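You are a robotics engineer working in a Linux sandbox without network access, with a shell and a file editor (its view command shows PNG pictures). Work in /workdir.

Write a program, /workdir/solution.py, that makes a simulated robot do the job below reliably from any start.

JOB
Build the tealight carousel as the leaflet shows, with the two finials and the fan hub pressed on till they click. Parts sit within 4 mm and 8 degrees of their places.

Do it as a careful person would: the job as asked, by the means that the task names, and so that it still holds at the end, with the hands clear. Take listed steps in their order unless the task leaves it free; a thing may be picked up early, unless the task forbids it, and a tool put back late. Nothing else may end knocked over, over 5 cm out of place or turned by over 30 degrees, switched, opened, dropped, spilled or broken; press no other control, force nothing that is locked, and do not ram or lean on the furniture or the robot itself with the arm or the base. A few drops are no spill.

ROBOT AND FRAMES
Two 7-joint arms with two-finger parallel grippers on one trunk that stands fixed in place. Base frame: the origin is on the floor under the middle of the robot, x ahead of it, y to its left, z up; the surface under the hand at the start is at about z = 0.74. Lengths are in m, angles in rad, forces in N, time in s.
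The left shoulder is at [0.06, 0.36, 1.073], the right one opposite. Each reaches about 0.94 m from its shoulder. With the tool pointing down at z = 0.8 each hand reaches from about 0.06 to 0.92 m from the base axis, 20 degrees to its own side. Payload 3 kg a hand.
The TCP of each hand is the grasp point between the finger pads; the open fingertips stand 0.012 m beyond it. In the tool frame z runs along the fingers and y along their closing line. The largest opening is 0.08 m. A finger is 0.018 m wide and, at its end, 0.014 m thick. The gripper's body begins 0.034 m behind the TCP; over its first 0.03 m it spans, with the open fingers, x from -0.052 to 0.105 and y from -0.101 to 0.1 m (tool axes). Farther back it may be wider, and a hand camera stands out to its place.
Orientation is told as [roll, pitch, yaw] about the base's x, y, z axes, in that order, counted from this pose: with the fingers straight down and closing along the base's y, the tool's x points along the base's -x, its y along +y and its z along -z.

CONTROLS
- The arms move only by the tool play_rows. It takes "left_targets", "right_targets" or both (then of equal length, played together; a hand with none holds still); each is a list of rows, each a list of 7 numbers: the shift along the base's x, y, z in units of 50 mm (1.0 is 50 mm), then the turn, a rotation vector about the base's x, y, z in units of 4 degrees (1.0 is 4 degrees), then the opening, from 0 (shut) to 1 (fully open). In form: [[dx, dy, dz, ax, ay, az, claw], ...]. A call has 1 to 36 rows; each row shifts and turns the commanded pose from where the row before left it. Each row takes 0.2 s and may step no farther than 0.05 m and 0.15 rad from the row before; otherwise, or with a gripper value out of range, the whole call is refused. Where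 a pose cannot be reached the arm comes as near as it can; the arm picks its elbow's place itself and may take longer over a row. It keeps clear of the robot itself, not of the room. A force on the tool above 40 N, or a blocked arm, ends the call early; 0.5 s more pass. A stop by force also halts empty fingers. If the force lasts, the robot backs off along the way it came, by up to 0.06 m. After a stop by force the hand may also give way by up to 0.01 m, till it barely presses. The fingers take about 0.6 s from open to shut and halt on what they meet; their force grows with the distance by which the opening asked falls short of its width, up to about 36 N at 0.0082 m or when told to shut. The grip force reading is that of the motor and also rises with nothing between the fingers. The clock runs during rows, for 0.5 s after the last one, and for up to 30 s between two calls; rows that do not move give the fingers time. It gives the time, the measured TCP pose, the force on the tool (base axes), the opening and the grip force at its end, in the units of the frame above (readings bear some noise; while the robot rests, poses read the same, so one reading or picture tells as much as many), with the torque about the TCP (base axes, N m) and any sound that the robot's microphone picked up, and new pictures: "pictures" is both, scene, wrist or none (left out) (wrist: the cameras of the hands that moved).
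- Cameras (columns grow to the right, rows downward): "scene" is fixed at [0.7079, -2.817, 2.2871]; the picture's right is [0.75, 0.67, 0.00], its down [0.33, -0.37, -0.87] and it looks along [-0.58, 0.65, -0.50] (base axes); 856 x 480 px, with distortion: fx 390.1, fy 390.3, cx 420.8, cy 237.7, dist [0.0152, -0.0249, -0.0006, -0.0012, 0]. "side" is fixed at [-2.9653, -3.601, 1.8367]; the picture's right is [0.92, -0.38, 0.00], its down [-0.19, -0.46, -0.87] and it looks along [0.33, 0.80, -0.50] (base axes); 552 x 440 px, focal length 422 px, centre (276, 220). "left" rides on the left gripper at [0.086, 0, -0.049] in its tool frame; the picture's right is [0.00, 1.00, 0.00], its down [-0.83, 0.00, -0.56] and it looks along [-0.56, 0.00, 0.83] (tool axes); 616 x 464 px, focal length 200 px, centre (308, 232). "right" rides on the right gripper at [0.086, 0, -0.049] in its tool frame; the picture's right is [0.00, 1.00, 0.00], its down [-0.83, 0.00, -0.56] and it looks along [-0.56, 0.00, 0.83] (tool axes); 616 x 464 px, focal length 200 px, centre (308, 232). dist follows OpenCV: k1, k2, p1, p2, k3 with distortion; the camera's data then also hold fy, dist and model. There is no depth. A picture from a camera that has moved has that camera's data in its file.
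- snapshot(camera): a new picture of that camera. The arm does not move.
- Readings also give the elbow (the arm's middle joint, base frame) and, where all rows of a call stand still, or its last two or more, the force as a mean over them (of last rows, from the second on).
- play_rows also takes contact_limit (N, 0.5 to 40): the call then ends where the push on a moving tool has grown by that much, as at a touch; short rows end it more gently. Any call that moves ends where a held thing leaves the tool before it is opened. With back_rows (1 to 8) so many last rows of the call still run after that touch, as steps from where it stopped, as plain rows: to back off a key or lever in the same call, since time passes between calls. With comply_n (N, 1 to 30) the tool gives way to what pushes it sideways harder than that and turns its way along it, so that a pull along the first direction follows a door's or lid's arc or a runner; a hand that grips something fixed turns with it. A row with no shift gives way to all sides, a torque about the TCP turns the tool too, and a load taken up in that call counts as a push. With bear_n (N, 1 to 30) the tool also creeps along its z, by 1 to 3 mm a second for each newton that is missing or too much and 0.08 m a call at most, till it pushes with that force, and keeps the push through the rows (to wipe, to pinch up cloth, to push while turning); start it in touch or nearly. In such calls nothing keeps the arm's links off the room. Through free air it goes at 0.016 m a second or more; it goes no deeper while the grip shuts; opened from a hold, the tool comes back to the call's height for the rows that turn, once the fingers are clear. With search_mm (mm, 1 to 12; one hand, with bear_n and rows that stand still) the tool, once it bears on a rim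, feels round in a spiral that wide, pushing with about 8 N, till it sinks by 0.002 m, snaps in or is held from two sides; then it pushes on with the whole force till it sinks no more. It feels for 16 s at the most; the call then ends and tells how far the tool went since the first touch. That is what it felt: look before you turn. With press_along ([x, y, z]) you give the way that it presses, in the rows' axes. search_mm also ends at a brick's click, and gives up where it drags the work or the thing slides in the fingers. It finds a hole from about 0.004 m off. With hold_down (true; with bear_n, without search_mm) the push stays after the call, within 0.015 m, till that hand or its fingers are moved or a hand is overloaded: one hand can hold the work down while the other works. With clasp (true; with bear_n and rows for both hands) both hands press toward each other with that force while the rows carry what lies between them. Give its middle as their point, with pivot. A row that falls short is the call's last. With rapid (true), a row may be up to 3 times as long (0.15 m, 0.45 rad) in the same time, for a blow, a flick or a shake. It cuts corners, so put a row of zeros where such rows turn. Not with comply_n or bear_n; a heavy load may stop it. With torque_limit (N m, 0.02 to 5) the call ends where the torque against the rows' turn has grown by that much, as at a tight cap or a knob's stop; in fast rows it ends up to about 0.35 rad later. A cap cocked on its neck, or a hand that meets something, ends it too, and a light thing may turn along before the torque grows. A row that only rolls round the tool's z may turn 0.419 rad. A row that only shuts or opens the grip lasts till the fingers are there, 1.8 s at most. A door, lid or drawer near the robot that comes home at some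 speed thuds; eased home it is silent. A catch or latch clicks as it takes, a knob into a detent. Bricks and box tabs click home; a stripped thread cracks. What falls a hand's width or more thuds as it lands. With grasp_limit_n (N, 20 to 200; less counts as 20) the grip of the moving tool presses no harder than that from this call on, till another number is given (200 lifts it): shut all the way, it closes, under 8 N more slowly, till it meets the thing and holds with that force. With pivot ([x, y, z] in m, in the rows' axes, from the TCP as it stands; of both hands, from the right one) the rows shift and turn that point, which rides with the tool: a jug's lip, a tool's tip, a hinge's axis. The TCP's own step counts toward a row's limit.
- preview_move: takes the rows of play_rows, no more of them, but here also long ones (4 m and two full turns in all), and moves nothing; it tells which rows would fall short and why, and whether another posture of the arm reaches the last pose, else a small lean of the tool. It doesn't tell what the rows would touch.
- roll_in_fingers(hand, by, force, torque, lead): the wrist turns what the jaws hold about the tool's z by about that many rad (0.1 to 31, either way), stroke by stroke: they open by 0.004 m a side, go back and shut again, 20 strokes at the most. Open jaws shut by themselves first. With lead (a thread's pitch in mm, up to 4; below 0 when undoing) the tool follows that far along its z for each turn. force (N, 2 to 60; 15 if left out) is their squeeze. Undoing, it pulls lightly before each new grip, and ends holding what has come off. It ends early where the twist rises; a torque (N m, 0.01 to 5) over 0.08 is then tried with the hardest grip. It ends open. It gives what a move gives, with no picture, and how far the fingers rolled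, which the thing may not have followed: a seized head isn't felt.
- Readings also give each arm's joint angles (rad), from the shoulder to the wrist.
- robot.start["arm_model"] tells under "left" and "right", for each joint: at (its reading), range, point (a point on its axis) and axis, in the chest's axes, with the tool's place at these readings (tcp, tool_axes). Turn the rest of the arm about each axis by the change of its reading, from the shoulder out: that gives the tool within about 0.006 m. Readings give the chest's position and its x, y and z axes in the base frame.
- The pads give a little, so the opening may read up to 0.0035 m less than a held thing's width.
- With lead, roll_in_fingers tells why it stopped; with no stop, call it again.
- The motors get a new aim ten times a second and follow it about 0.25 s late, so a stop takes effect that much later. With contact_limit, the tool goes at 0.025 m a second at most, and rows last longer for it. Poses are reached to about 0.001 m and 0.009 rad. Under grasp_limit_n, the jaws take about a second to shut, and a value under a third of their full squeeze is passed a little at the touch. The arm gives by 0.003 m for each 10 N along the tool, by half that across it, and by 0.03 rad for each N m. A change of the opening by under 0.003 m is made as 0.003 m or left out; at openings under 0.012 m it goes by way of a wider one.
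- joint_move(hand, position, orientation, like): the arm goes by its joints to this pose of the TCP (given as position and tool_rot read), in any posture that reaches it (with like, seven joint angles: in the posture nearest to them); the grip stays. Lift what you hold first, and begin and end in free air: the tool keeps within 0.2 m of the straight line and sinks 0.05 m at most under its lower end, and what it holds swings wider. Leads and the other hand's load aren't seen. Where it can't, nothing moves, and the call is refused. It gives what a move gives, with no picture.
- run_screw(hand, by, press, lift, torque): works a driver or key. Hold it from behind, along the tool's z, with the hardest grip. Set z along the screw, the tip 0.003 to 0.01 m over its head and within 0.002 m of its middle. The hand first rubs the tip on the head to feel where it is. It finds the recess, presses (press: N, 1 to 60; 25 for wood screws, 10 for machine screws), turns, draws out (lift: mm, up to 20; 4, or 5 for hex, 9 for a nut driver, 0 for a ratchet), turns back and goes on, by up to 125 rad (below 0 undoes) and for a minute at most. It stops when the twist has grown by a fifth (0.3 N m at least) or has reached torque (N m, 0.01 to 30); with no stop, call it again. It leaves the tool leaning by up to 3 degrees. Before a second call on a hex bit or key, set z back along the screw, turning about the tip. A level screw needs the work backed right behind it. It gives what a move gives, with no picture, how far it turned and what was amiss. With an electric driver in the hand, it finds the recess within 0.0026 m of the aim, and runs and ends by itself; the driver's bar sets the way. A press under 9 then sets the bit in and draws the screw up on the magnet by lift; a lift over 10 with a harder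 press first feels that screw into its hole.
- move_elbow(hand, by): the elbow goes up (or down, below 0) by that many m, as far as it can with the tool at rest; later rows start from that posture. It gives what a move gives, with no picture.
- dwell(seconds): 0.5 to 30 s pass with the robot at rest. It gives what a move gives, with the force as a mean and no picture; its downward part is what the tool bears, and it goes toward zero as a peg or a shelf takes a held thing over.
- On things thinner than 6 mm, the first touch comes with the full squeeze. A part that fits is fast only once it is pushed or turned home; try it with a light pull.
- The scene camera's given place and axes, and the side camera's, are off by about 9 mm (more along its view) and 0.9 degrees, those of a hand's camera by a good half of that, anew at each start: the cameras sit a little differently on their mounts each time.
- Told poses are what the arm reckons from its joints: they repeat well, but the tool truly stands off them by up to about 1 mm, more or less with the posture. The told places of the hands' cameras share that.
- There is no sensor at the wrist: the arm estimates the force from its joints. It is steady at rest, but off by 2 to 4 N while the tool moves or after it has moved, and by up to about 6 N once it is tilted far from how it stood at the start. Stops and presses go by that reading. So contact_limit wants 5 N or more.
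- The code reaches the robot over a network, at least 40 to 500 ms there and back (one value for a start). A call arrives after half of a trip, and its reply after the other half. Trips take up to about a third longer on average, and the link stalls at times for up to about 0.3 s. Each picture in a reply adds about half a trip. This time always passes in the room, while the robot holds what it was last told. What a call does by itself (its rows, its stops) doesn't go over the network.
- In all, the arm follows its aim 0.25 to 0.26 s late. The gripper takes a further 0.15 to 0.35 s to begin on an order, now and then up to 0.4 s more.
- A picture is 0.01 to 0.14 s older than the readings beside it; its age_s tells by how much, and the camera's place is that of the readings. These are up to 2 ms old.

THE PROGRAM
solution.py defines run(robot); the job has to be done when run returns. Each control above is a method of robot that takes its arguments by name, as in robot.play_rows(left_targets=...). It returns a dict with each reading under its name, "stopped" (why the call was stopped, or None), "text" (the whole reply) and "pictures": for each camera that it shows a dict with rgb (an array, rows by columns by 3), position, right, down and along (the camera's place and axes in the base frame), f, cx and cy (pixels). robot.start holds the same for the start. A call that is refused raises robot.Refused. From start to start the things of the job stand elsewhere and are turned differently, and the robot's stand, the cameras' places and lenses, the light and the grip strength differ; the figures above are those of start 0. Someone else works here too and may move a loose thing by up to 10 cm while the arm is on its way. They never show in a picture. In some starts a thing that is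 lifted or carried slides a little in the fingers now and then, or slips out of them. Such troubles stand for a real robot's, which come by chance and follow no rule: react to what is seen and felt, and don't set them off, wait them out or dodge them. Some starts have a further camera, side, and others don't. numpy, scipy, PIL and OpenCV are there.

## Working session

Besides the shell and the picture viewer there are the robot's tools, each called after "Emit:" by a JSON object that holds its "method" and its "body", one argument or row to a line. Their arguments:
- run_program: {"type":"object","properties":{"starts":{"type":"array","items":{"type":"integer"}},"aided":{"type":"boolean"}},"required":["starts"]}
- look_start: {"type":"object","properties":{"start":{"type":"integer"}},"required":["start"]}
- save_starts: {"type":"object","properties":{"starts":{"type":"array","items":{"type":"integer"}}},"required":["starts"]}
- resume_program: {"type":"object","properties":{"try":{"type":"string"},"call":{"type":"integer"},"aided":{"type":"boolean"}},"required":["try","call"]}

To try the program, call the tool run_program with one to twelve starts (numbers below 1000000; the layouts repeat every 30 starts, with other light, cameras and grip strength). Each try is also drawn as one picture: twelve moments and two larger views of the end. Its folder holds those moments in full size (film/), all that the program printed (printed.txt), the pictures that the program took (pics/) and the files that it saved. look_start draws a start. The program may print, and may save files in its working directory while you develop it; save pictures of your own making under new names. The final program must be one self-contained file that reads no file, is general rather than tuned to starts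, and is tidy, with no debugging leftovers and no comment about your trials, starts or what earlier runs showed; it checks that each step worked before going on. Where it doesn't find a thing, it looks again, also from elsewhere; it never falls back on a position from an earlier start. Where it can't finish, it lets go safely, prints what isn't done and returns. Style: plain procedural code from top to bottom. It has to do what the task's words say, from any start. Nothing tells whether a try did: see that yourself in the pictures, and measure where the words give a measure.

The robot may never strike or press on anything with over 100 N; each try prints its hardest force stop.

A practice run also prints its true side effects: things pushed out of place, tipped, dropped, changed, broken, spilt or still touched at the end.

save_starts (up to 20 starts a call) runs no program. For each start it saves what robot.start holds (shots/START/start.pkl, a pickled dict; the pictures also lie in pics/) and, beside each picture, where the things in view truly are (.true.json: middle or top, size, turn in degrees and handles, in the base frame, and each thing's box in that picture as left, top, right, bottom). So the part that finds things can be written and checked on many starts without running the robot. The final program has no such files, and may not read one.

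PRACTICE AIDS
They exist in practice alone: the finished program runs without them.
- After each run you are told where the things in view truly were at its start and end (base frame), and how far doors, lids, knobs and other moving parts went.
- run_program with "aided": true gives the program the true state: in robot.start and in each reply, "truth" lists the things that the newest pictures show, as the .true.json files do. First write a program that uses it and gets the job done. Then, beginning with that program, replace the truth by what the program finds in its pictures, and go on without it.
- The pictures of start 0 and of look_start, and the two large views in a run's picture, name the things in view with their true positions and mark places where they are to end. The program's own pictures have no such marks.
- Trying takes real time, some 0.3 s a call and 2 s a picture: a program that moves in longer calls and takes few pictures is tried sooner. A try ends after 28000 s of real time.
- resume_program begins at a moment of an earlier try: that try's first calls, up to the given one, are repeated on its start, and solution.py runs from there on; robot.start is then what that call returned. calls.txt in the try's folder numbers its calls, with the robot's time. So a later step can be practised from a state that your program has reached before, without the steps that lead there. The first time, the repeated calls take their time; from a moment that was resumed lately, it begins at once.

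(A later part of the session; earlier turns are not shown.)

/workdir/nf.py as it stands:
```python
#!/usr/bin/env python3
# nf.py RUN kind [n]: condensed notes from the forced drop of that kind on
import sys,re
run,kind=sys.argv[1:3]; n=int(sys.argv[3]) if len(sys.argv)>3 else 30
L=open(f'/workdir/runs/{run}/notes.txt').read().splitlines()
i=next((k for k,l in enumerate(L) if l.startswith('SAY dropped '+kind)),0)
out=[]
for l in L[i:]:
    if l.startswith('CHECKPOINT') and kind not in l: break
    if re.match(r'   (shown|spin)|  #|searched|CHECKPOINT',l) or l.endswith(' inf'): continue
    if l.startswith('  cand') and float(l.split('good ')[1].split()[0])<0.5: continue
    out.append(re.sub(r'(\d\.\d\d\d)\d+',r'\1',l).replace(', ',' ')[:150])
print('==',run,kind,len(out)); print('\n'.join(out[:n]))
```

```bash
cd /workdir && for r in 146 152; do ./nf.py 039_start$r pillar 16; done; for r in 145 148 153 154; do ./nf.py 039_start$r finial 14; done; ./nf.py 039_start166 vane 14
```

```text
== 039_start146 pillar 11
SAY dropped pillar at call 402 [0.577 0.037 1.018] 0.0
SAY setback pillar at call 405 
  cand pillar True [-8.086 -52.752 18.805] 79 score 0.88 good 0.83 low 20.4 True
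choose pillar roll 0 7.81 left [0.577 0.037 0.786 -43.742 15.609 0.0] [0.436 -0.235 0.785 -183.742 15.609 0.0] tilt 79
locate pillar 2 0.79 [0.8 -1.5 0.3 -0.2 0.5 -0.2] [0.572 0.025 0.768] tilt 79.2
SAY drag pillar at call 433 [0.017 -0.01 0.0]
  cand pillar True [-3.248 -49.089 20.594] 78 score 0.89 good 0.64 low 20.5 False
  cand pillar True [6.270 -64.482 16.953] 78 score 0.88 good 0.72 low 17.1 True
  cand pillar True [3.436 -60.179 17.875] 79 score 0.88 good 0.67 low 18.3 True
  cand pillar True [3.414 -60.133 17.889] 79 score 0.88 good 0.68 low 18.2 True
  cand pillar True [3.505 -60.315 17.776] 78 score 0.89 good 0.70 low 17.9 True
== 039_start152 pillar 49
SAY dropped pillar at call 378 [0.486 -0.005 0.918] 0.0
SAY setback pillar at call 381 
  cand pillar True [-33.721 -38.088 8.990] 91 score 0.86 good 0.56 low 18.5 False
  cand pillar True [-28.424 -56.697 10.114] 90 score 0.88 good 0.61 low 20.1 False
  cand pillar True [-27.608 -59.172 10.521] 89 score 0.87 good 0.63 low 19.7 False
  cand pillar True [-30.755 -48.632 9.264] 91 score 0.87 good 0.60 low 18.9 False
  cand pillar True [-24.347 -72.797 9.894] 90 score 0.85 good 0.64 low 19.8 False
  cand pillar True [-34.624 -36.630 7.526] 94 score 0.84 good 0.54 low 15.4 False
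  cand pillar True [-25.656 -65.633 10.561] 88 score 0.85 good 0.64 low 19.0 False
  cand pillar True [-32.241 -44.022 10.147] 90 score 0.87 good 0.57 low 20.2 False
  cand pillar True [-34.149 -37.889 10.930] 89 score 0.84 good 0.58 low 20.2 False
  cand pillar True [-22.832 -77.298 10.228] 89 score 0.83 good 0.66 low 19.4 True
  cand pillar True [-20.040 -87.339 10.047] 89 score 0.82 good 0.87 low 19.4 True
choose pillar roll 0 0.7 right [0.6 -0.213 0.848 60.0 0.0 0.0] [0.515 -0.054 0.849 74.756 0.0 0.0] tilt 0
locate pillar 2 0.93 [-0.6 -1.0 0.8 0.1 -0.1 -0.0] [0.599 -0.213 0.759] tilt 0.2
inspect pillar 0.8 [-0.1 -0.5 1.0 0.5 -0.1 -0.0]
== 039_start145 finial 139
SAY dropped finial at call 555 [0.382 -0.085 0.925] 0.0
SAY setback finial at call 558 
  cand finial False [-190.033 -182.533 -9.135] 0 score 0.85 good 0.61 low 0.8 True
  cand finial False [-189.499 -182.477 -9.062] 0 score 0.80 good 0.57 low 0.9 True
  cand finial False [-190.217 -182.466 -9.203] 0 score 0.83 good 0.66 low 0.7 True
  cand finial False [-189.513 -182.713 -8.694] 0 score 0.82 good 0.57 low 1.2 True
  cand finial False [-190.503 -182.557 -9.316] 0 score 0.78 good 0.60 low 0.6 True
  cand finial False [-189.593 -182.588 -8.277] 0 score 0.56 good 0.60 low 1.7 True
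  cand finial False [-189.413 -182.572 -8.655] 0 score 0.72 good 0.53 low 1.3 True
  cand finial False [-189.348 -182.450 -8.251] 0 score 0.52 good 0.58 low 1.7 True
  cand finial False [-189.223 -182.689 -8.202] 0 score 0.61 good 0.56 low 1.7 True
  cand finial False [-190.458 -182.563 -8.978] 0 score 0.84 good 0.65 low 1.0 True
  cand finial True [-187.498 -183.098 -9.200] 27 score 0.86 good 0.61 low -1.5 True
  cand finial True [-32.311 -75.859 155.023] 95 score 0.70 good 0.51 low 168.1 False
== 039_start148 finial 110
SAY dropped finial at call 523 [0.383 -0.035 0.924] 0.0
SAY setback finial at call 526 
  cand finial True [-54.605 -11.579 136.342] 103 score 0.76 good 0.52 low 148.8 False
  cand finial True [-64.933 -94.255 155.276] 84 score 0.75 good 0.55 low 166.5 False
  cand finial True [-51.808 -97.444 159.498] 87 score 0.73 good 0.83 low 171.3 False
  cand finial True [-65.222 -95.873 156.131] 71 score 0.66 good 0.57 low 165.2 False
  cand finial True [-60.527 -18.156 137.579] 109 score 0.77 good 0.55 low 149.9 False
  cand finial True [-61.403 -19.316 140.774] 65 score 0.75 good 0.53 low 149.4 False
  cand finial True [-52.731 -74.703 153.489] 89 score 0.61 good 0.58 low 165.4 False
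  cand finial True [-52.947 -99.104 151.464] 102 score 0.73 good 0.62 low 164.0 False
  cand finial True [-48.291 -111.817 155.273] 84 score 0.74 good 0.59 low 166.4 False
  cand finial True [-42.417 -91.008 150.765] 79 score 0.73 good 0.52 low 160.9 False
  cand finial True [-41.555 -85.467 149.839] 93 score 0.71 good 0.50 low 162.1 False
  cand finial True [-49.855 -95.113 150.441] 105 score 0.65 good 0.57 low 162.8 False
== 039_start153 finial 76
SAY dropped finial at call 577 [0.496 -0.186 0.905] 0.0
SAY setback finial at call 580 
  cand finial False [-179.121 -252.488 -8.089] 0 score 0.84 good 0.56 low 1.8 True
  cand finial False [-179.233 -252.218 -5.851] 0 score 0.81 good 0.67 low 4.0 True
  cand finial False [-178.681 -252.014 -6.308] 0 score 0.84 good 0.59 low 3.6 True
  cand finial False [-178.297 -252.213 -7.386] 0 score 0.82 good 0.52 low 2.5 True
  cand finial False [-178.585 -252.110 -5.345] 0 score 0.69 good 0.57 low 4.5 True
  cand finial False [-178.713 -251.991 -6.170] 0 score 0.84 good 0.58 low 3.7 True
  cand finial False [-177.636 -251.822 -3.381] 0 score 0.50 good 0.58 low 6.5 True
  cand finial False [-179.599 -252.832 -9.226] 0 score 0.80 good 0.50 low 0.7 True
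  cand finial False [-180.801 -253.070 -9.916] 0 score 0.79 good 0.50 low -0.0 True
  cand finial False [-178.236 -251.941 -4.544] 0 score 0.63 good 0.55 low 5.3 True
  cand finial True [-177.369 -252.125 -9.409] 48 score 0.86 good 0.71 low -1.7 True
choose finial roll 0 3.21 left [0.43 -0.234 0.757 16.12 7.509 -0.0] [0.607 0.105 0.88 -88.785 -40.0 0.0] tilt 0
== 039_start154 finial 48
SAY dropped finial at call 511 [0.636 -0.047 0.924] 0.0
SAY setback finial at call 514 
  cand finial False [23.439 -53.264 12.843] 0 score 0.73 good 0.52 low 21.9 True
  cand finial False [23.687 -53.542 12.947] 0 score 0.71 good 0.59 low 22.0 True
  cand finial False [24.214 -53.667 12.013] 0 score 0.66 good 0.50 low 21.1 True
  cand finial False [24.646 -53.544 10.774] 0 score 0.43 good 0.50 low 19.9 True
  cand finial True [23.705 -54.086 4.065] 155 score 0.76 good 0.58 low 13.0 False
  cand finial True [20.652 -51.856 7.578] 140 score 0.71 good 0.53 low 18.0 True
  cand finial True [21.529 -53.13 13.282] 13 score 0.69 good 0.53 low 20.9 True
choose finial roll 0 1.04 right [0.492 -0.294 0.774 60.0 0.0 0.0] [0.652 -0.101 0.882 62.483 0.0 0.0] tilt 0
locate finial 2 0.96 [0.0 -0.3 -0.4 0.0 0.0 0.0] [0.492 -0.294 0.758] tilt 0.0
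inspect finial 0.77 [-0.5 0.0 -0.2 -0.0 -1.9 -0.0]
pin 0.86 [0.119 -0.297 0.0]
inspect finial 0.8 [0.9 -0.0 0.1 -0.0 3.4 -0.0]
== 039_start166 vane 182
SAY dropped vane at call 917 [0.474 0.283 0.97] 0.0
SAY setback vane at call 920 
  cand vane False [-125.556 315.769 13.124] 25 score 0.77 good 0.93 low 18.9 True
choose vane roll 24 3.76 right [0.465 0.291 0.791 105.819 -4.523 3.883] [0.477 -0.202 0.79 65.819 -4.523 3.883] tilt 25
locate vane 2 0.82 [0.5 -0.3 0.7 0.5 -1.5 0.5] [0.471 0.277 0.781] tilt 26.4
inspect vane 0.45 [-1.3 2.2 5.6 -18.7 -8.8 1.0]
SAY setback vane at call 956 shunt
  cand vane False [-88.339 -180.130 5.759] 10 score 0.90 good 0.95 low 9.3 False
  cand vane False [-88.335 -180.116 5.780] 11 score 0.83 good 0.95 low 9.3 False
  cand vane False [-88.336 -180.117 5.778] 11 score 0.81 good 0.95 low 9.3 False
  cand vane False [-88.337 -180.120 5.732] 11 score 0.75 good 0.95 low 9.2 False
  cand vane False [-88.341 -180.118 5.790] 11 score 0.67 good 0.95 low 9.3 False
  cand vane False [-88.346 -180.142 5.715] 11 score 0.78 good 0.95 low 9.1 False
  cand vane False [-88.337 -180.123 5.764] 11 score 0.85 good 0.95 low 9.3 False
```

```bash
cd /workdir; ls; wc -l src/*.py
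```

```text
__pycache__
ba.py
build.py
cal0_left_cam.pkl
cal0_left_mix.pkl
cal0_left_tool.pkl
cal0_right_cam.pkl
cal0_right_mix.pkl
cal0_right_tool.pkl
cs.py
dev.py
ds.py
ed.py
geo.py
lib0.py
m1.py
m2.py
mont.py
nf.py
notes.txt
nv.py
pics
rs.py
runs
rv.py
shape.py
shots
slips.py
solution.py
src
start0
sv.py
t1.py
t10.py
t11.py
t12.py
t13.py
t14.py
t15.py
t16.py
t17.py
t18.py
t19.py
t2.py
t20.py
t21.py
t22.py
t23.py
t24.py
t25.py
t26.py
t27.py
t28.py
t29.py
t3.py
t30.py
t31.py
t32.py
t33.py
t34.py
t35.py
t36.py
t37.py
t4.py
t5.py
t6.py
t7.py
t8.py
t9.py
truth.py
v
vw.py
x
   99 src/a_geometry.py
   94 src/b_parts.py
  358 src/c_vision.py
   80 src/d_motion.py
  191 src/e_room.py
  137 src/e_things.py
  232 src/f_survey.py
  137 src/g_grasp.py
  293 src/h_job.py
 1621 total
```

```bash
cd /workdir; cat src/a_geometry.py src/b_parts.py
```

```text
"""Builds the tealight carousel in the leaflet's order with the two hand cameras.

Poses are 4 x 4 matrices in the base frame, lengths are in metres and angles in
degrees. The shapes of the parts and of the hand are written in millimetres.
"""
from functools import lru_cache
from itertools import product
from operator import itemgetter

import cv2
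import numpy as np
from numpy.linalg import inv, norm
from scipy.optimize import least_squares
from scipy.spatial import ConvexHull
from scipy.spatial.distance import cdist
from scipy.spatial.transform import Rotation

MM = 0.001
HANDS = ("left", "right")
UP = np.array([0.0, 0.0, 1.0])


# ---------------------------------------------------------------- geometry

def frame(position=(0, 0, 0), yaw=0.0, pitch=0.0, roll=0.0):
    pose = np.eye(4)
    pose[:3, :3] = Rotation.from_euler("xyz", [roll, pitch, yaw], degrees=True).as_matrix()
    pose[:3, 3] = position
    return pose


def apply(pose, points):
    return np.asarray(points, float) @ pose[:3, :3].T + pose[:3, 3]


def shifted(pose, by):
    result = pose.copy()
    result[..., :3, 3] += by
    return result


def raised(pose, by):
    return shifted(pose, by * UP)


def nudged(pose, step):
    """The pose shifted by step[:3] and turned about its own origin by the rotation vector step[3:]."""
    result = pose.copy()
    result[:3, :3] = Rotation.from_rotvec(step[3:], degrees=True).as_matrix() @ pose[:3, :3]
    result[:3, 3] += step[:3]
    return result


def step_between(start, end):
    turn = Rotation.from_matrix(end[:3, :3] @ start[:3, :3].T).as_rotvec(degrees=True)
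    return np.r_[end[:3, 3] - start[:3, 3], turn]


def heading(vector):
    return np.degrees(np.arctan2(vector[..., 1], vector[..., 0]))


def toward(angle):
    return np.array([np.cos(np.radians(angle)), np.sin(np.radians(angle)), 0.0])


def wrapped(angle, period=360.0):
    return (angle + period / 2) % period - period / 2


def tilt(pose):
    return np.degrees(np.arccos(np.clip(pose[..., 2, 2], -1, 1)))


def apart(a, b):
    """Horizontal distance between two poses."""
    return norm(a[:2, 3] - b[:2, 3])


def ring(radius, z):
    angle = np.linspace(0, 2 * np.pi, int(24 + radius), endpoint=False)
    return MM * np.c_[radius * np.cos(angle), radius * np.sin(angle), np.full(len(angle), z)]


def turned(*profile):
    """Corners of a convex turned piece, given as (radius, height) pairs."""
    return np.vstack([ring(radius, z) for radius, z in profile])


def block(xs, ys, zs):
    return MM * np.array([[x, y, z] for x in xs for y in ys for z in zs], float)


def border(half_x, half_y, z):
    """Points round a rectangle."""
    steps = np.linspace(-0.9, 0.9, 7)
    return np.vstack([block(half_x * steps, (-half_y, half_y), [z]), block((-half_x, half_x), half_y * steps, [z])])


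# ---------------------------------------------------------------- the parts

# Colours after white balance: log red/green, log blue/green, tolerance, least and most brightness.
COLOURS = {
    "brown": (0.43, -0.43, 0.15, 0, 9), "pine": (0.16, -0.33, 0.12, 0, 9), "beech": (0.25, -0.44, 0.15, 0, 9),
    "red": (1.05, -0.08, 0.45, 0, 9), "green": (-0.62, -0.55, 0.29, 0, 9), "blue": (-0.35, 0.55, 0.37, 0, 9),
    "brass": (0.28, -0.90, 0.42, 0, 9), "wax": (0.055, -0.135, 0.07, 0.35, 9), "metal": (0.0, 0.0, 0.12, 0, 9),
    "paper": (0.035, -0.075, 0.08, 0.55, 9), "grey": (0.0, -0.02, 0.08, 0.15, 0.85),
}
PILLAR_SPOTS = [frame([x * MM, 0, 0]) for x in (-80, 80)]
TEALIGHT_SPOTS = [frame(MM * (75 * toward(angle) - 7 * UP)) for angle in (50, 130, 230, 310)]
TREE_SPOTS = [frame(MM * (31 * toward(angle) + 14.5 * UP)) for angle in (30, 150, 270)]
VANE_SPOTS = [frame(MM * (21 * toward(angle) + 25.5 * UP), angle) for angle in range(0, 360, 60)]
BLADE = np.vstack([block([x], (-y, y), (-1.1, 1.1)) for x, y in ((25, 5), (47, 16), (85, 21), (93, 15), (96, 0.1))])
BLADE_SPOT = frame([0, 0, 6 * MM], roll=25)
SHEET = frame(pitch=-60)

# Each thing: its convex pieces with their colours (None: mostly hidden, as a peg in its hole), the outlines of its
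# holes, and after how many degrees round its upright axis it looks the same (0: always). Flat things also give points
# just inside and outside their face.
PARTS = {
    "base": dict(
        pieces=[("brown", turned((100, -20), (100, -1.5), (98.5, 0)))], period=180,
        holes=[ring(3.0, -1)] + [apply(spot, ring(5.0, -1)) for spot in PILLAR_SPOTS],
        inside=np.vstack([ring(90, 0)[::4], ring(45, 0)[::8]]), outside=ring(112, -10)[::5]),
    "tray": dict(
        pieces=[("grey", block((-150, 150), (-130, 130), (-18, 0)))], period=180, holes=[],
        inside=border(142, 122, 0), outside=border(162, 142, -9)),
    "rack": dict(
        pieces=[("grey", block((-150, 150), (-130, 130), (-18, 0))), (None, block((-140, 140), (1, 17), (0, 16)))],
        period=360, holes=[], inside=border(142, 122, 0), outside=border(162, 142, -9)),
    "leaflet": dict(
        pieces=[("paper", apply(SHEET, block((5, 305), (-211, 211), (-2, 0)))),
                (None, np.vstack([block((8, 205), (-211, 211), [0]), block([160], (-211, 211), [255])]))],
        period=360, holes=[],
        inside=apply(SHEET, np.vstack([block([12], range(-200, 201, 25), [0]),
                                       block(range(30, 300, 30), (-204, 204), [0])])),
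        outside=np.vstack([block([-8], range(-200, 201, 25), [0]),
                           apply(SHEET, block(range(20, 150, 20), (-222, 222), [0]))])),
    "tealight": dict(
        pieces=[("metal", turned((18.9, 0), (18.9, 15)))], period=0, holes=[],
        faces=[("wax", ring(18.7, 15), 1), ("metal", ring(18.4, 0), -1)], shows="wax", facing=1, spot=ring(4, 0)[::7],
        inside=np.vstack([ring(16, 15)[::3], ring(8, 15)[::8]]), outside=ring(23, 15)[::4]),
    "turntable": dict(
        pieces=[("pine", turned((46.5, 3), (47.6, 4), (47.6, 13.5), (46.5, 14.5))),
                ("brass", turned((2.7, 14.5), (2.7, 131), (1.9, 132))),
                (None, turned((2.7, -14), (2.7, 3)))],
        holes=[apply(spot, ring(3.5, -1)) for spot in TREE_SPOTS], period=120, peg="brass"),
    "tree": dict(
        pieces=[("green", turned((11.6, 8.7), (11.6, 16.3), (9, 23))),
                ("green", turned((9.5, 23), (9.5, 27), (5.8, 34))),
                ("green", turned((6.6, 34), (0.3, 47.5))),
                ("beech", turned((7.3, 0), (7.3, 8.7))), (None, turned((3.4, -8), (3.4, 0)))],
        holes=[], period=0, peg="beech"),
    "pillar": dict(
        pieces=[("beech", turned((7.4, 19), (8.6, 35), (8.6, 62), (7.8, 74))),
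                ("beech", turned((8.7, 0), (8.7, 9.3), (7, 13))),
                ("beech", turned((7, 13), (8.9, 16.5), (7.4, 20))),
                ("beech", turned((7.8, 74), (8.9, 79.5), (7, 83))),
                ("beech", turned((7, 83), (8.8, 87), (8.8, 95))),
                ("beech", turned((3.9, 95), (3.9, 114), (3.1, 115))),
                (None, turned((4.8, -14), (4.8, 0)))],
        holes=[], period=0, peg="beech"),
    "beam": dict(
        pieces=[("brown", np.vstack([block((-93, 93), (-11.9, 11.9), (1.4, 10.6)),
                                     block((-91.6, 91.6), (-10.5, 10.5), (0, 12))]))],
        holes=[ring(3.5, 10.3)] + [apply(spot, ring(4.4, 10.3)) for spot in PILLAR_SPOTS], period=180),
    "finial": dict(
        pieces=[("blue", turned((7.5, 0), (7.5, 9.6))),
                ("blue", turned((6.4, 9.6), (6.4, 14.3), (4.3, 18.4), (0.3, 21.9)))],
        holes=[], period=0),
    "hub": dict(
        pieces=[("red", turned((28.3, 10), (29.1, 10.8), (29.1, 24.7), (28.3, 25.5))),
                ("red", turned((11, 0), (11.8, 0.8), (11.8, 10)))],
        holes=[apply(spot, block((-4.7, 4.7), (-3.1, 3.1), [-0.6])) for spot in VANE_SPOTS], period=60),
    "vane": dict(
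        pieces=[("pine", apply(BLADE_SPOT, BLADE)),
                ("pine", block((-6.1, 35), (-5, 5), (0, 11.7))),
                (None, block((-4.5, 4.5), (-2.8, 2.8), (-10.3, 0)))],
        holes=[], period=360, peg="pine",
        inside=np.vstack([block(range(-3, 50, 8), [0], [6]),
                          apply(BLADE_SPOT, block((52, 70, 88), (-13, 0, 13), [0]))]),
        outside=np.vstack([block((-2, 10, 22), (-15, 15), [6]), block((-15, 104), (-6, 0, 6), [6])])),
}
# A tealight that lies on its face is as grey as the table and shows only by the edge of its bottom.
UNDERSIDE = dict(PARTS["tealight"], shows="edge", facing=-1, spot=ring(18.9, 0)[::3], inside=ring(18.9, 0)[::2],
                 outside=np.vstack([ring(12, 0), ring(27, 0)])[::4])


def bare(part):
    """The part with its peg in sight."""
    return dict(part, pieces=[(colour or part["peg"], corners) for colour, corners in part["pieces"]])
```

```bash
cd /workdir; cat src/c_vision.py src/d_motion.py
```

```text
# ---------------------------------------------------------------- seeing

CAMERA_PLACE = np.array([0.086, 0.0, -0.049])
FINGERS_DOWN = np.diag([-1.0, 1.0, -1.0, 1.0])
FINGER = [block((-9.5, 9.5), (0, 14), (12.7, -5)),
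          np.vstack([block((-10, 10), (6, 15), [-5]), block((-11, 11), (13, 27), (-18, -36))])]


def tool_of(reply, hand):
    roll, pitch, yaw = np.degrees(reply[hand + "_tool_rot"])
    return frame(reply[hand + "_position"], yaw, pitch, roll) @ FINGERS_DOWN


def make_view(reply, picture, hand, mount, white):
    axes = Rotation.from_matrix(np.c_[picture["right"], picture["down"], picture["along"]]).as_matrix()
    view = dict(hand=hand, tool=tool_of(reply, hand), opening=reply[hand + "_width"], axes=axes, f=picture["f"],
                centre=np.array([picture["cx"], picture["cy"]]) - 0.5, rgb=np.uint8(picture["rgb"]),
                white=np.float32(white), maps={})
    return aim_view(view, mount)


def project(view, points):
    local = (points - view["camera"][:3, 3]) @ view["camera"][:3, :3]
    return view["centre"] + view["f"] * local[..., :2] / np.maximum(local[..., 2:], 0.005)


def sample(image, pixels):
    """An 8-bit image's values, from 0 to 1, at pixel positions of any shape; 0 outside it."""
    flat = np.clip(pixels, -9, 9999).reshape(-1, 2).astype(np.float32)
    grid = np.pad(flat, ((0, 512 - len(flat) % 512), (0, 0))).reshape(-1, 512, 2)
    values = cv2.remap(image, grid, None, cv2.INTER_LINEAR) / np.float32(255)
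    return values.reshape(-1, *image.shape[2:])[:len(flat)].reshape(pixels.shape[:-1] + image.shape[2:])


def finger_pieces(opening):
    return [(corners + [0, opening / 2, 0]) * [1, side, 1] for corners in FINGER for side in (1, -1)]


def place_camera(view, mount):
    view["camera"] = np.eye(4)
    view["camera"][:3, :3] = view["axes"] @ Rotation.from_rotvec(mount[3:], degrees=True).as_matrix()
    view["camera"][:3, 3] = apply(view["tool"], CAMERA_PLACE + mount[:3])


def masked(view, pieces):
    """The view with these pieces, given by their corners in the room, left out of account."""
    free = view["free"].copy()
    for corners in pieces:
        hull = cv2.convexHull(np.clip(project(view, corners), -9999, 9999).round().astype(np.int32))
        cv2.fillConvexPoly(free, hull, 0)
        cv2.polylines(free, [hull], True, 0, 2)
    return dict(view, free=free)


def aim_view(view, mount):
    """Corrects the view's camera by its mounting error and masks the hand out of the picture."""
    place_camera(view, mount)
    view["free"] = np.pad(np.full(np.array(view["rgb"].shape[:2]) - 8, 255, np.uint8), 4)
    hand = finger_pieces(view["opening"]) + [block((-21, 21), (-102, 102), (-35, -70))]
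    view["free"] = masked(view, [apply(view["tool"], piece) for piece in hand])["free"]
    return view


def likeness(view, colour):
    """An 8-bit image of how well the picture matches a colour."""
    if colour not in view["maps"]:
        soft = cv2.GaussianBlur(view["rgb"] / np.float32(255), (0, 0), 1.0) / view["white"] + 0.04
        light = soft.mean(axis=2)
        if colour == "dark":
            match = 1 / (1 + (light / cv2.GaussianBlur(light, (0, 0), 7) / 0.7) ** 4)
        elif colour == "edge":
            match = 1 - 1 / (1 + (cv2.dilate(np.hypot(*np.gradient(np.log(light))), None) / 0.035) ** 2)
        else:
            red, blue, tolerance, least, most = COLOURS[colour]
            distance = np.hypot(np.log(soft[..., 0] / soft[..., 1]) - red, np.log(soft[..., 2] / soft[..., 1]) - blue)
            match = np.clip(0.5 + 5 * np.minimum(light - least, most - light), 0, 1) / (1 + (distance / tolerance) ** 4)
        view["maps"][colour] = np.uint8(255 * match + 0.5)
    return view["maps"][colour]


def trace(view, pose, corners):
    """Points along a convex piece's outline in the picture: in the part's frame, as pixels, and their normals."""
    pixels = project(view, apply(pose, corners))
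    order = cv2.convexHull(pixels.astype(np.float32), returnPoints=False)[:, 0]
    order = np.r_[order, order[0]]
    sides = np.diff(pixels[order], axis=0)
    lengths = norm(sides, axis=1) + 1e-9
    ends = np.cumsum(lengths)
    along = np.linspace(0, ends[-1], int(np.clip(ends[-1] / 2.5, 10, 160)), endpoint=False) + 1e-6
    side = np.minimum(np.searchsorted(ends, along), len(ends) - 1)
    share = (1 - (ends[side] - along) / lengths[side])[:, None]
    points = corners[order[side]] * (1 - share) + corners[order[side + 1]] * share
    normals = sides[side][:, ::-1] * [1, -1] / lengths[side, None]
    return points, project(view, apply(pose, points)), normals


def covered(pixels, outline):
    """Which pixels lie within a traced outline."""
    _, rim, normals = outline
    return ((pixels[:, None] - rim) * normals).sum(axis=2).max(axis=1) < 0


def outlines(view, part, pose):
    """The visible outlines of a part as (colour, points, pixels, normals)."""
    traces = [trace(view, pose, corners) for _, corners in part["pieces"]]
    result = []
    for (colour, _), own in zip(part["pieces"], traces):
        keep = np.ones(len(own[0]), bool)
        for other in traces:
            if other is not own:
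                keep &= ~covered(own[1] + 0.3 * own[2], other)
        if colour in COLOURS:
            result.append((colour, *(array[keep] for array in own)))
    for colour, corners, side in [("dark", hole, 1) for hole in part["holes"]] + part.get("faces", []):
        sight = view["camera"][:3, 3] - apply(pose, corners.mean(axis=0))
        if side * sight @ pose[:3, 2] > (0.15 if colour == "wax" else 0.45) * norm(sight):
            result.append((colour, *trace(view, pose, corners)))
    return result


def find_edges(view, part, pose, span):
    """Looks up to span pixels across the part's outline for its true edge.

    Gives one row for each outline point in view: the point (3), its edge's pixel (2), the normal (2) and a weight.
    """
    rows = [np.zeros((0, 8))]
    offsets = np.arange(-span - 2.5, span + 2.6, 0.5)
    for colour, points, pixels, normals in outlines(view, part, pose):
        seen = sample(view["free"], pixels) > 0.99
        if not seen.any():
            continue
        points, pixels, normals = points[seen], pixels[seen], normals[seen]
        across = pixels[:, None] + normals[:, None] * offsets[:, None]
        along = normals[:, None, ::-1] * [0.8, -0.8]
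        rgb = sum(sample(view["rgb"], across + side * along) for side in (-1, 0, 1)) / (3 * view["white"])
        match = sample(likeness(view, colour), across) * sample(view["free"], across)
        change = norm(rgb[:, 6:-2] - rgb[:, 2:-6], axis=2)
        strength = change * match[:, :-8] * (1.0 if colour == "metal" else 1.15 - match[:, 8:])
        peaks = (change[:, 1:-1] >= change[:, :-2]) & (change[:, 1:-1] >= change[:, 2:])
        strength = strength[:, 1:-1] * peaks * sample(view["free"], across[:, 9:-1])
        best = np.argmax(strength / (1 + (offsets[5:-5] / span) ** 2), axis=1)
        index = np.arange(len(best))
        before, at, after = (change[index, best + k] for k in range(3))
        offset = offsets[best + 5] + 0.25 * np.clip((after - before) / (2 * at - before - after + 1e-9), -1, 1)
        contrast = strength[index, best] / (0.2 + 0.8 * np.minimum(rgb[index, best + 5].mean(axis=1), 1))
        weight = np.clip((contrast - 0.02) / 0.06, 0, 1)
        rows.append(np.c_[points, pixels + normals * offset[:, None], normals, weight])
    return np.vstack(rows)


def misfit(view, pose, edges):
    """How many pixels each outline point lies off its edge."""
    return ((project(view, apply(pose, edges[:, :3])) - edges[:, 3:5]) * edges[:, 5:7]).sum(axis=1)


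def support(views, pose, edges):
    """The share of the outline in view that lies on an edge of the right colour."""
    good = np.concatenate([rows[:, 7] * (np.abs(misfit(view, pose, rows)) < 1.0) for view, rows in zip(views, edges)])
    return good.sum() / max(len(good), 20)


def robust(errors, scale):
    return np.sign(errors) * scale * np.sqrt(np.log1p((errors / scale) ** 2))


def fit(views, part, pose, play, spans=(6, 3, 2), pivot=None):
    """Moves a part onto its edges in the views. Gives its pose and its support.

    play tells how far it may be off along (mm) and about (degrees) the axes of pivot, by default those of the room.
    """
    play = np.array(play, float) * [MM, MM, MM, 1, 1, 1]
    free = np.eye(6)[:, play > 0] * play[:, None]
    values = np.zeros(free.shape[1])
    pivot = frame(pose[:3, 3]) if pivot is None else pivot
    offset = inv(pivot) @ pose

    def moved(trial):
        return pivot @ nudged(np.eye(4), free @ trial) @ offset

    def errors(trial):
        now = moved(trial)
        return np.concatenate([rows[:, 7] * robust(misfit(view, now, rows), span / 4)
                               for view, rows in zip(views, edges)] + [trial])

    for span in spans:
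        edges = [find_edges(view, part, moved(values), span) for view in views]
        values = least_squares(errors, values, max_nfev=8).x
    return moved(values), support(views, moved(values), edges)


def colour_score(views, colour, points, facing=None):
    """The mean match with a colour over points (... x n x 3) in all views that show them, or their face."""
    total = weight = 0
    for view in views:
        pixels = project(view, points)
        free = sample(view["free"], pixels)
        sight = view["camera"][:3, 3] - points[..., 0, :]
        distance = norm(sight, axis=-1)
        trust = np.minimum(0.3 / distance, 1) ** 2
        if facing is not None:
            trust = trust * np.clip(((sight * facing).sum(axis=-1) / distance - 0.15) / 0.2, 0, 1)
        total = total + trust * (free * sample(likeness(view, colour), pixels)).sum(axis=-1)
        weight = weight + trust * free.sum(axis=-1)
    return total / (weight + 0.15 * points.shape[-2])


def spin_onto_holes(views, part, pose, least=0.0):
    """The pose turned about its own axis till its holes lie on dark spots, if any show well enough."""
    middles = np.array([hole.mean(axis=0) for hole in part["holes"]])
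    yaws = np.arange(-part["period"] / 2 - 2, part["period"] / 2 + 2.1)
    scores = colour_score(views, "dark", np.array([apply(pose @ frame(yaw=yaw), middles) for yaw in yaws]))
    scores = np.convolve(scores, np.full(5, 0.2), "valid") - 0.0004 * np.abs(yaws[2:-2])
    note("   spin", round(scores.max(), 2), yaws[2 + np.argmax(scores)])  #DEV
    return pose @ frame(yaw=yaws[2 + np.argmax(scores)]) if scores.max() > least else pose


def lean_onto_spindle(views, pose):
    """The turntable's pose leaned, within the play of its pin, till its spindle lies on brass."""
    upright = frame(pose[:3, 3], heading(pose[:3, 0]))
    leans = lattice([0, 0, 0], [4, 4, 0], 0.25)
    points = np.vstack([ring(2.2, z)[::7] for z in range(60, 131, 14)]) @ upright[:3, :3].T
    turns = Rotation.from_rotvec(leans, degrees=True).as_matrix()
    scores = colour_score(views, "brass", pose[:3, 3] + points @ turns.swapaxes(1, 2))
    best = leans[scores >= scores.max() - 0.02].mean(axis=0)
    return nudged(upright, np.r_[0, 0, 0, best]) if scores.max() > 0.3 else pose


def measure(views, part, pose, play, pivot=None):
    """Fits a part to the views from a pose that is nearly right. Gives its pose and its support."""
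    if part["holes"] and part["period"] < 180:
        pose = fit(views, dict(part, holes=[]), pose, [*play[:5], 0], (8, 4), pivot)[0]
        pose = spin_onto_holes(views, part, pose, 0.5)
    return fit(views, part, pose, play, (8, 5, 4, 3, 2), pivot)


def along_axis(part, pose):
    axis = toward(0) if part["period"] >= 180 else UP
    return [pose @ frame(by * MM * axis) for by in (0, 8, -8, 16, -16)]


def best_fit(views, part, starts, play, pivot=None):
    """Measures a part from the first of these poses and, if that leaves doubt, from the others too."""
    pose, good = measure(views, part, starts[0], play, pivot)
    rivals = [measure(views, part, start, play, pivot) for start in starts[1:] if good < 0.62]
    return max([(pose, good)] + [rival for rival in rivals if rival[1] > good + 0.2], key=itemgetter(1))


def solve_mount(views, base):
    """Finds how the camera truly sits on the hand from several views of the base.

    Gives the mounting error, the base's pose and its support.
    """
    scale = np.array([10 * MM] * 3 + [1.0] * 3 + [20 * MM, 20 * MM, 5 * MM, 10.0])
    values = np.zeros(10)

    def arrange(trial):
        trial = trial * scale
        for view in views:
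            place_camera(view, trial[:6])
        return nudged(base, np.r_[trial[6:9], 0, 0, trial[9]])

    for span in (28, 10, 4, 3, 2, 2):
        pose = arrange(values)
        for view in views:
            aim_view(view, values[:6] * scale[:6])
        if span == 3:
            spun = spin_onto_holes(views, PARTS["base"], pose)
            base[:3, :3], pose = spun[:3, :3], spun
        part = PARTS["base"] if span <= 3 else dict(PARTS["base"], holes=[])
        edges = [find_edges(view, part, pose, span) for view in views]

        def errors(trial):
            moved = arrange(trial)
            return np.concatenate([rows[:, 7] * robust(misfit(view, moved, rows), span / 4)
                                   for view, rows in zip(views, edges)] + [trial])

        values = least_squares(errors, values, max_nfev=15).x
    pose = arrange(values)
    return values[:6] * scale[:6], pose, support(views, pose, edges)


def probes(part):
    """The colour by which a part is found, and points within it that must show that colour."""
    colour = part.get("shows", part["pieces"][0][0])
    if "inside" in part:
        return colour, part["inside"]
    own = [corners for each, corners in part["pieces"] if each == colour]
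    pick = np.random.default_rng(0)
    return colour, np.vstack([corners.mean(axis=0) + share * pick.permutation(corners - corners.mean(axis=0))[:count]
                              for corners in own for share, count in ((0.9, 24 // len(own)), (0.5, 12 // len(own)))])


def pose_scores(views, part, places, turns):
    """How well the part shows with the middle of its probes at these places and turned by these matrices."""
    colour, inside = probes(part)
    facing = part["facing"] * turns[..., 2] if "facing" in part else None
    offsets = [points - inside.mean(axis=0) for points in (inside, part.get("outside")) if points is not None]
    scores = [colour_score(views, colour, places[..., None, :] + each @ turns.swapaxes(-1, -2), facing)
              for each in offsets]
    return scores[0] - sum(scores[1:])


def climb(views, part, place, turn, play):
    """Betters a rough pose by trying poses round it."""
    dice = np.random.default_rng(0)
    for size in (1.0, 0.6, 0.35, 0.2):
        steps = np.vstack([np.zeros(6), dice.uniform(-size, size, (150, 6)) * play])
        places = place + MM * steps[:, :3]
        turns = Rotation.from_rotvec(steps[:, 3:], degrees=True).as_matrix() @ turn
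        scores = pose_scores(views, part, places, turns)
        best = np.argmax(np.where(scores >= scores.max() - 0.01, -norm(
            places - places[scores >= scores.max() - 0.01].mean(axis=0), axis=1), -np.inf))
        place, turn = places[best], turns[best]
    pose = np.eye(4)
    pose[:3, :3], pose[:3, 3] = turn, place - turn @ probes(part)[1].mean(axis=0)
    return pose, scores[best]


def attitudes(part, tumbled):
    """The ways in which a part may lie, as rotation matrices."""
    yaws = np.arange(0, 360, 20)
    if not tumbled:
        angles = [(0, 0, yaw) for yaw in np.arange(0, part["period"] if part["period"] >= 180 else 1, 10)]
    elif part["period"] >= 180:
        angles = list(product(range(0, part["period"], 45), (0, 30), yaws))
    else:
        angles = [(0, 0, 0), (180, 0, 0)] + [(0, pitch, yaw) for pitch in range(23, 160, 22) for yaw in yaws]
    return Rotation.from_euler("xyz", angles, degrees=True).as_matrix()


def lattice(centre, reach, step):
    axes = [middle + np.arange(-span, span + 1e-6, step) for middle, span in zip(centre, reach)]
    return np.stack(np.meshgrid(*axes, indexing="ij"), axis=-1).reshape(-1, 3)


def corners_of(thing):
    return [apply(thing["pose"], corners) for _, corners in PARTS[thing["kind"]]["pieces"]]


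def middle_of(thing):
    return apply(thing["pose"], probes(PARTS[thing["kind"]])[1].mean(axis=0))


def find_flat(views, kind, places, yaws):
    """The pose of the base, a tray or the leaflet among these places and yaws, and how well it shows there."""
    part = PARTS[kind]
    turns = Rotation.from_euler("z", np.array(yaws, float)[:, None], degrees=True).as_matrix()
    middles = places[:, None] + turns @ part["inside"].mean(axis=0)
    scores = pose_scores(views, part, middles, turns)
    place, turn = np.unravel_index(np.argmax(scores), scores.shape)
    return climb(views, part, middles[place, turn], turns[turn], [10, 10, 0, 0, 0, 4])


def resting(height):
    """Whether a part whose lowest point is this high lies on the table, on a tray, or on the base or in its recess."""
    return (np.abs(height - STATE["table"]) < 0.0035) | (np.abs(height - STATE["table"] - 0.0175) < 0.0055)


# ---------------------------------------------------------------- moving

SHOULDERS = {"left": np.array([0.06, 0.36, 1.073]), "right": np.array([0.06, -0.36, 1.073])}
WRIST_MIDDLE = {"left": -45.0, "right": 45.0}
ROW_UNITS = np.array([0.05] * 3 + [4.0] * 3)
ARMS = {hand: dict(mount=np.zeros(6), white=np.full(3, 0.6), opening=0.08, held=None) for hand in HANDS}
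STATE = dict(robot=None, reply=None, hand=None, aim=None, table=0.74, things=[])


def tool_now(hand):
    return tool_of(STATE["reply"], hand)


def aim_of(hand):
    """The commanded pose; that of a hand that has been idle is where it stands."""
    return STATE["aim"] if STATE["hand"] == hand else tool_now(hand)


def coordinates(hand, tool):
    """x, y, z, yaw, pitch and roll of a tool pose, the yaw counted as the wrist's last joint would turn."""
    roll, pitch, yaw = Rotation.from_matrix((tool @ FINGERS_DOWN)[:3, :3]).as_euler("xyz", degrees=True)
    middle = heading(tool[:3, 3] - SHOULDERS[hand]) + WRIST_MIDDLE[hand]
    return np.r_[tool[:3, 3], middle + wrapped(yaw - middle), pitch, roll]


def between(hand, start, end, stride, turn=8.0):
    """Tool poses from start to end, at most so far apart and turned so far against each other."""
    start, end = coordinates(hand, start), coordinates(hand, end)
    count = np.ceil(max(norm((end - start)[:3]) / stride, np.abs(end - start)[3:].sum() / turn, 1))
    return [frame(each[:3], *each[3:]) @ FINGERS_DOWN for each in np.linspace(start, end, int(count) + 1)[1:]]


def rows_along(hand, poses):
    claw = float(np.clip(ARMS[hand]["opening"] / 0.08, 0, 1))
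    return [(step_between(start, end) / ROW_UNITS).tolist() + [claw]
            for start, end in zip([aim_of(hand)] + poses, poses)]


def play(hand, poses, pictures="none", **options):
    """Moves the tool through the poses, one a row unless they lie too far apart. Gives the last reply."""
    poses = [each for start, end in zip([aim_of(hand)] + poses, poses)
             for each in between(hand, start, end, 0.048, 8.4)]
    for first in range(0, len(poses), 36):
        part = poses[first:first + 36]
        reply = STATE["robot"].play_rows(**{hand + "_targets": rows_along(hand, part)}, **options,
                                         pictures=pictures if first + 36 >= len(poses) else "none")
        aim, tool = part[-1], tool_of(reply, hand)
        if reply["stopped"]:
            line = np.vstack([np.linspace(start[:3, 3], end[:3, 3], 20)
                              for start, end in zip([aim_of(hand)] + part, part)])
            nearest = np.argmin(norm(line - tool[:3, 3], axis=1))
            aim = shifted(part[nearest // 20], line[nearest] - part[nearest // 20][:3, 3])
        error = step_between(aim, tool)
        aim = nudged(aim, error * (1 if norm(error[:3]) > 1.3 * MM or norm(error[3:]) > 0.7 else 0.3))
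        STATE.update(reply=reply, hand=hand, aim=aim)
        if reply["stopped"] or norm(step_between(part[-1], tool)[:3]) > 0.01:
            break
    return reply


def move(hand, *goals, stride=0.04, still=0, **options):
    """Moves the tool in straight lines through the goals."""
    poses = [aim_of(hand)]
    for goal in goals:
        poses += between(hand, poses[-1], goal, stride)
    return play(hand, poses[1:] + poses[-1:] * still, **options)


def grip(hand, opening):
    """Sets the fingers' opening and gives the one they reach."""
    ARMS[hand]["opening"] = opening
    return play(hand, [aim_of(hand)] * 2)[hand + "_width"]


def view_here(hand):
    """Lets the hand come to rest and takes a view."""
    reply = play(hand, [aim_of(hand)] * 2, pictures="wrist")
    return make_view(reply, reply["pictures"][hand], hand, ARMS[hand]["mount"], ARMS[hand]["white"])
```

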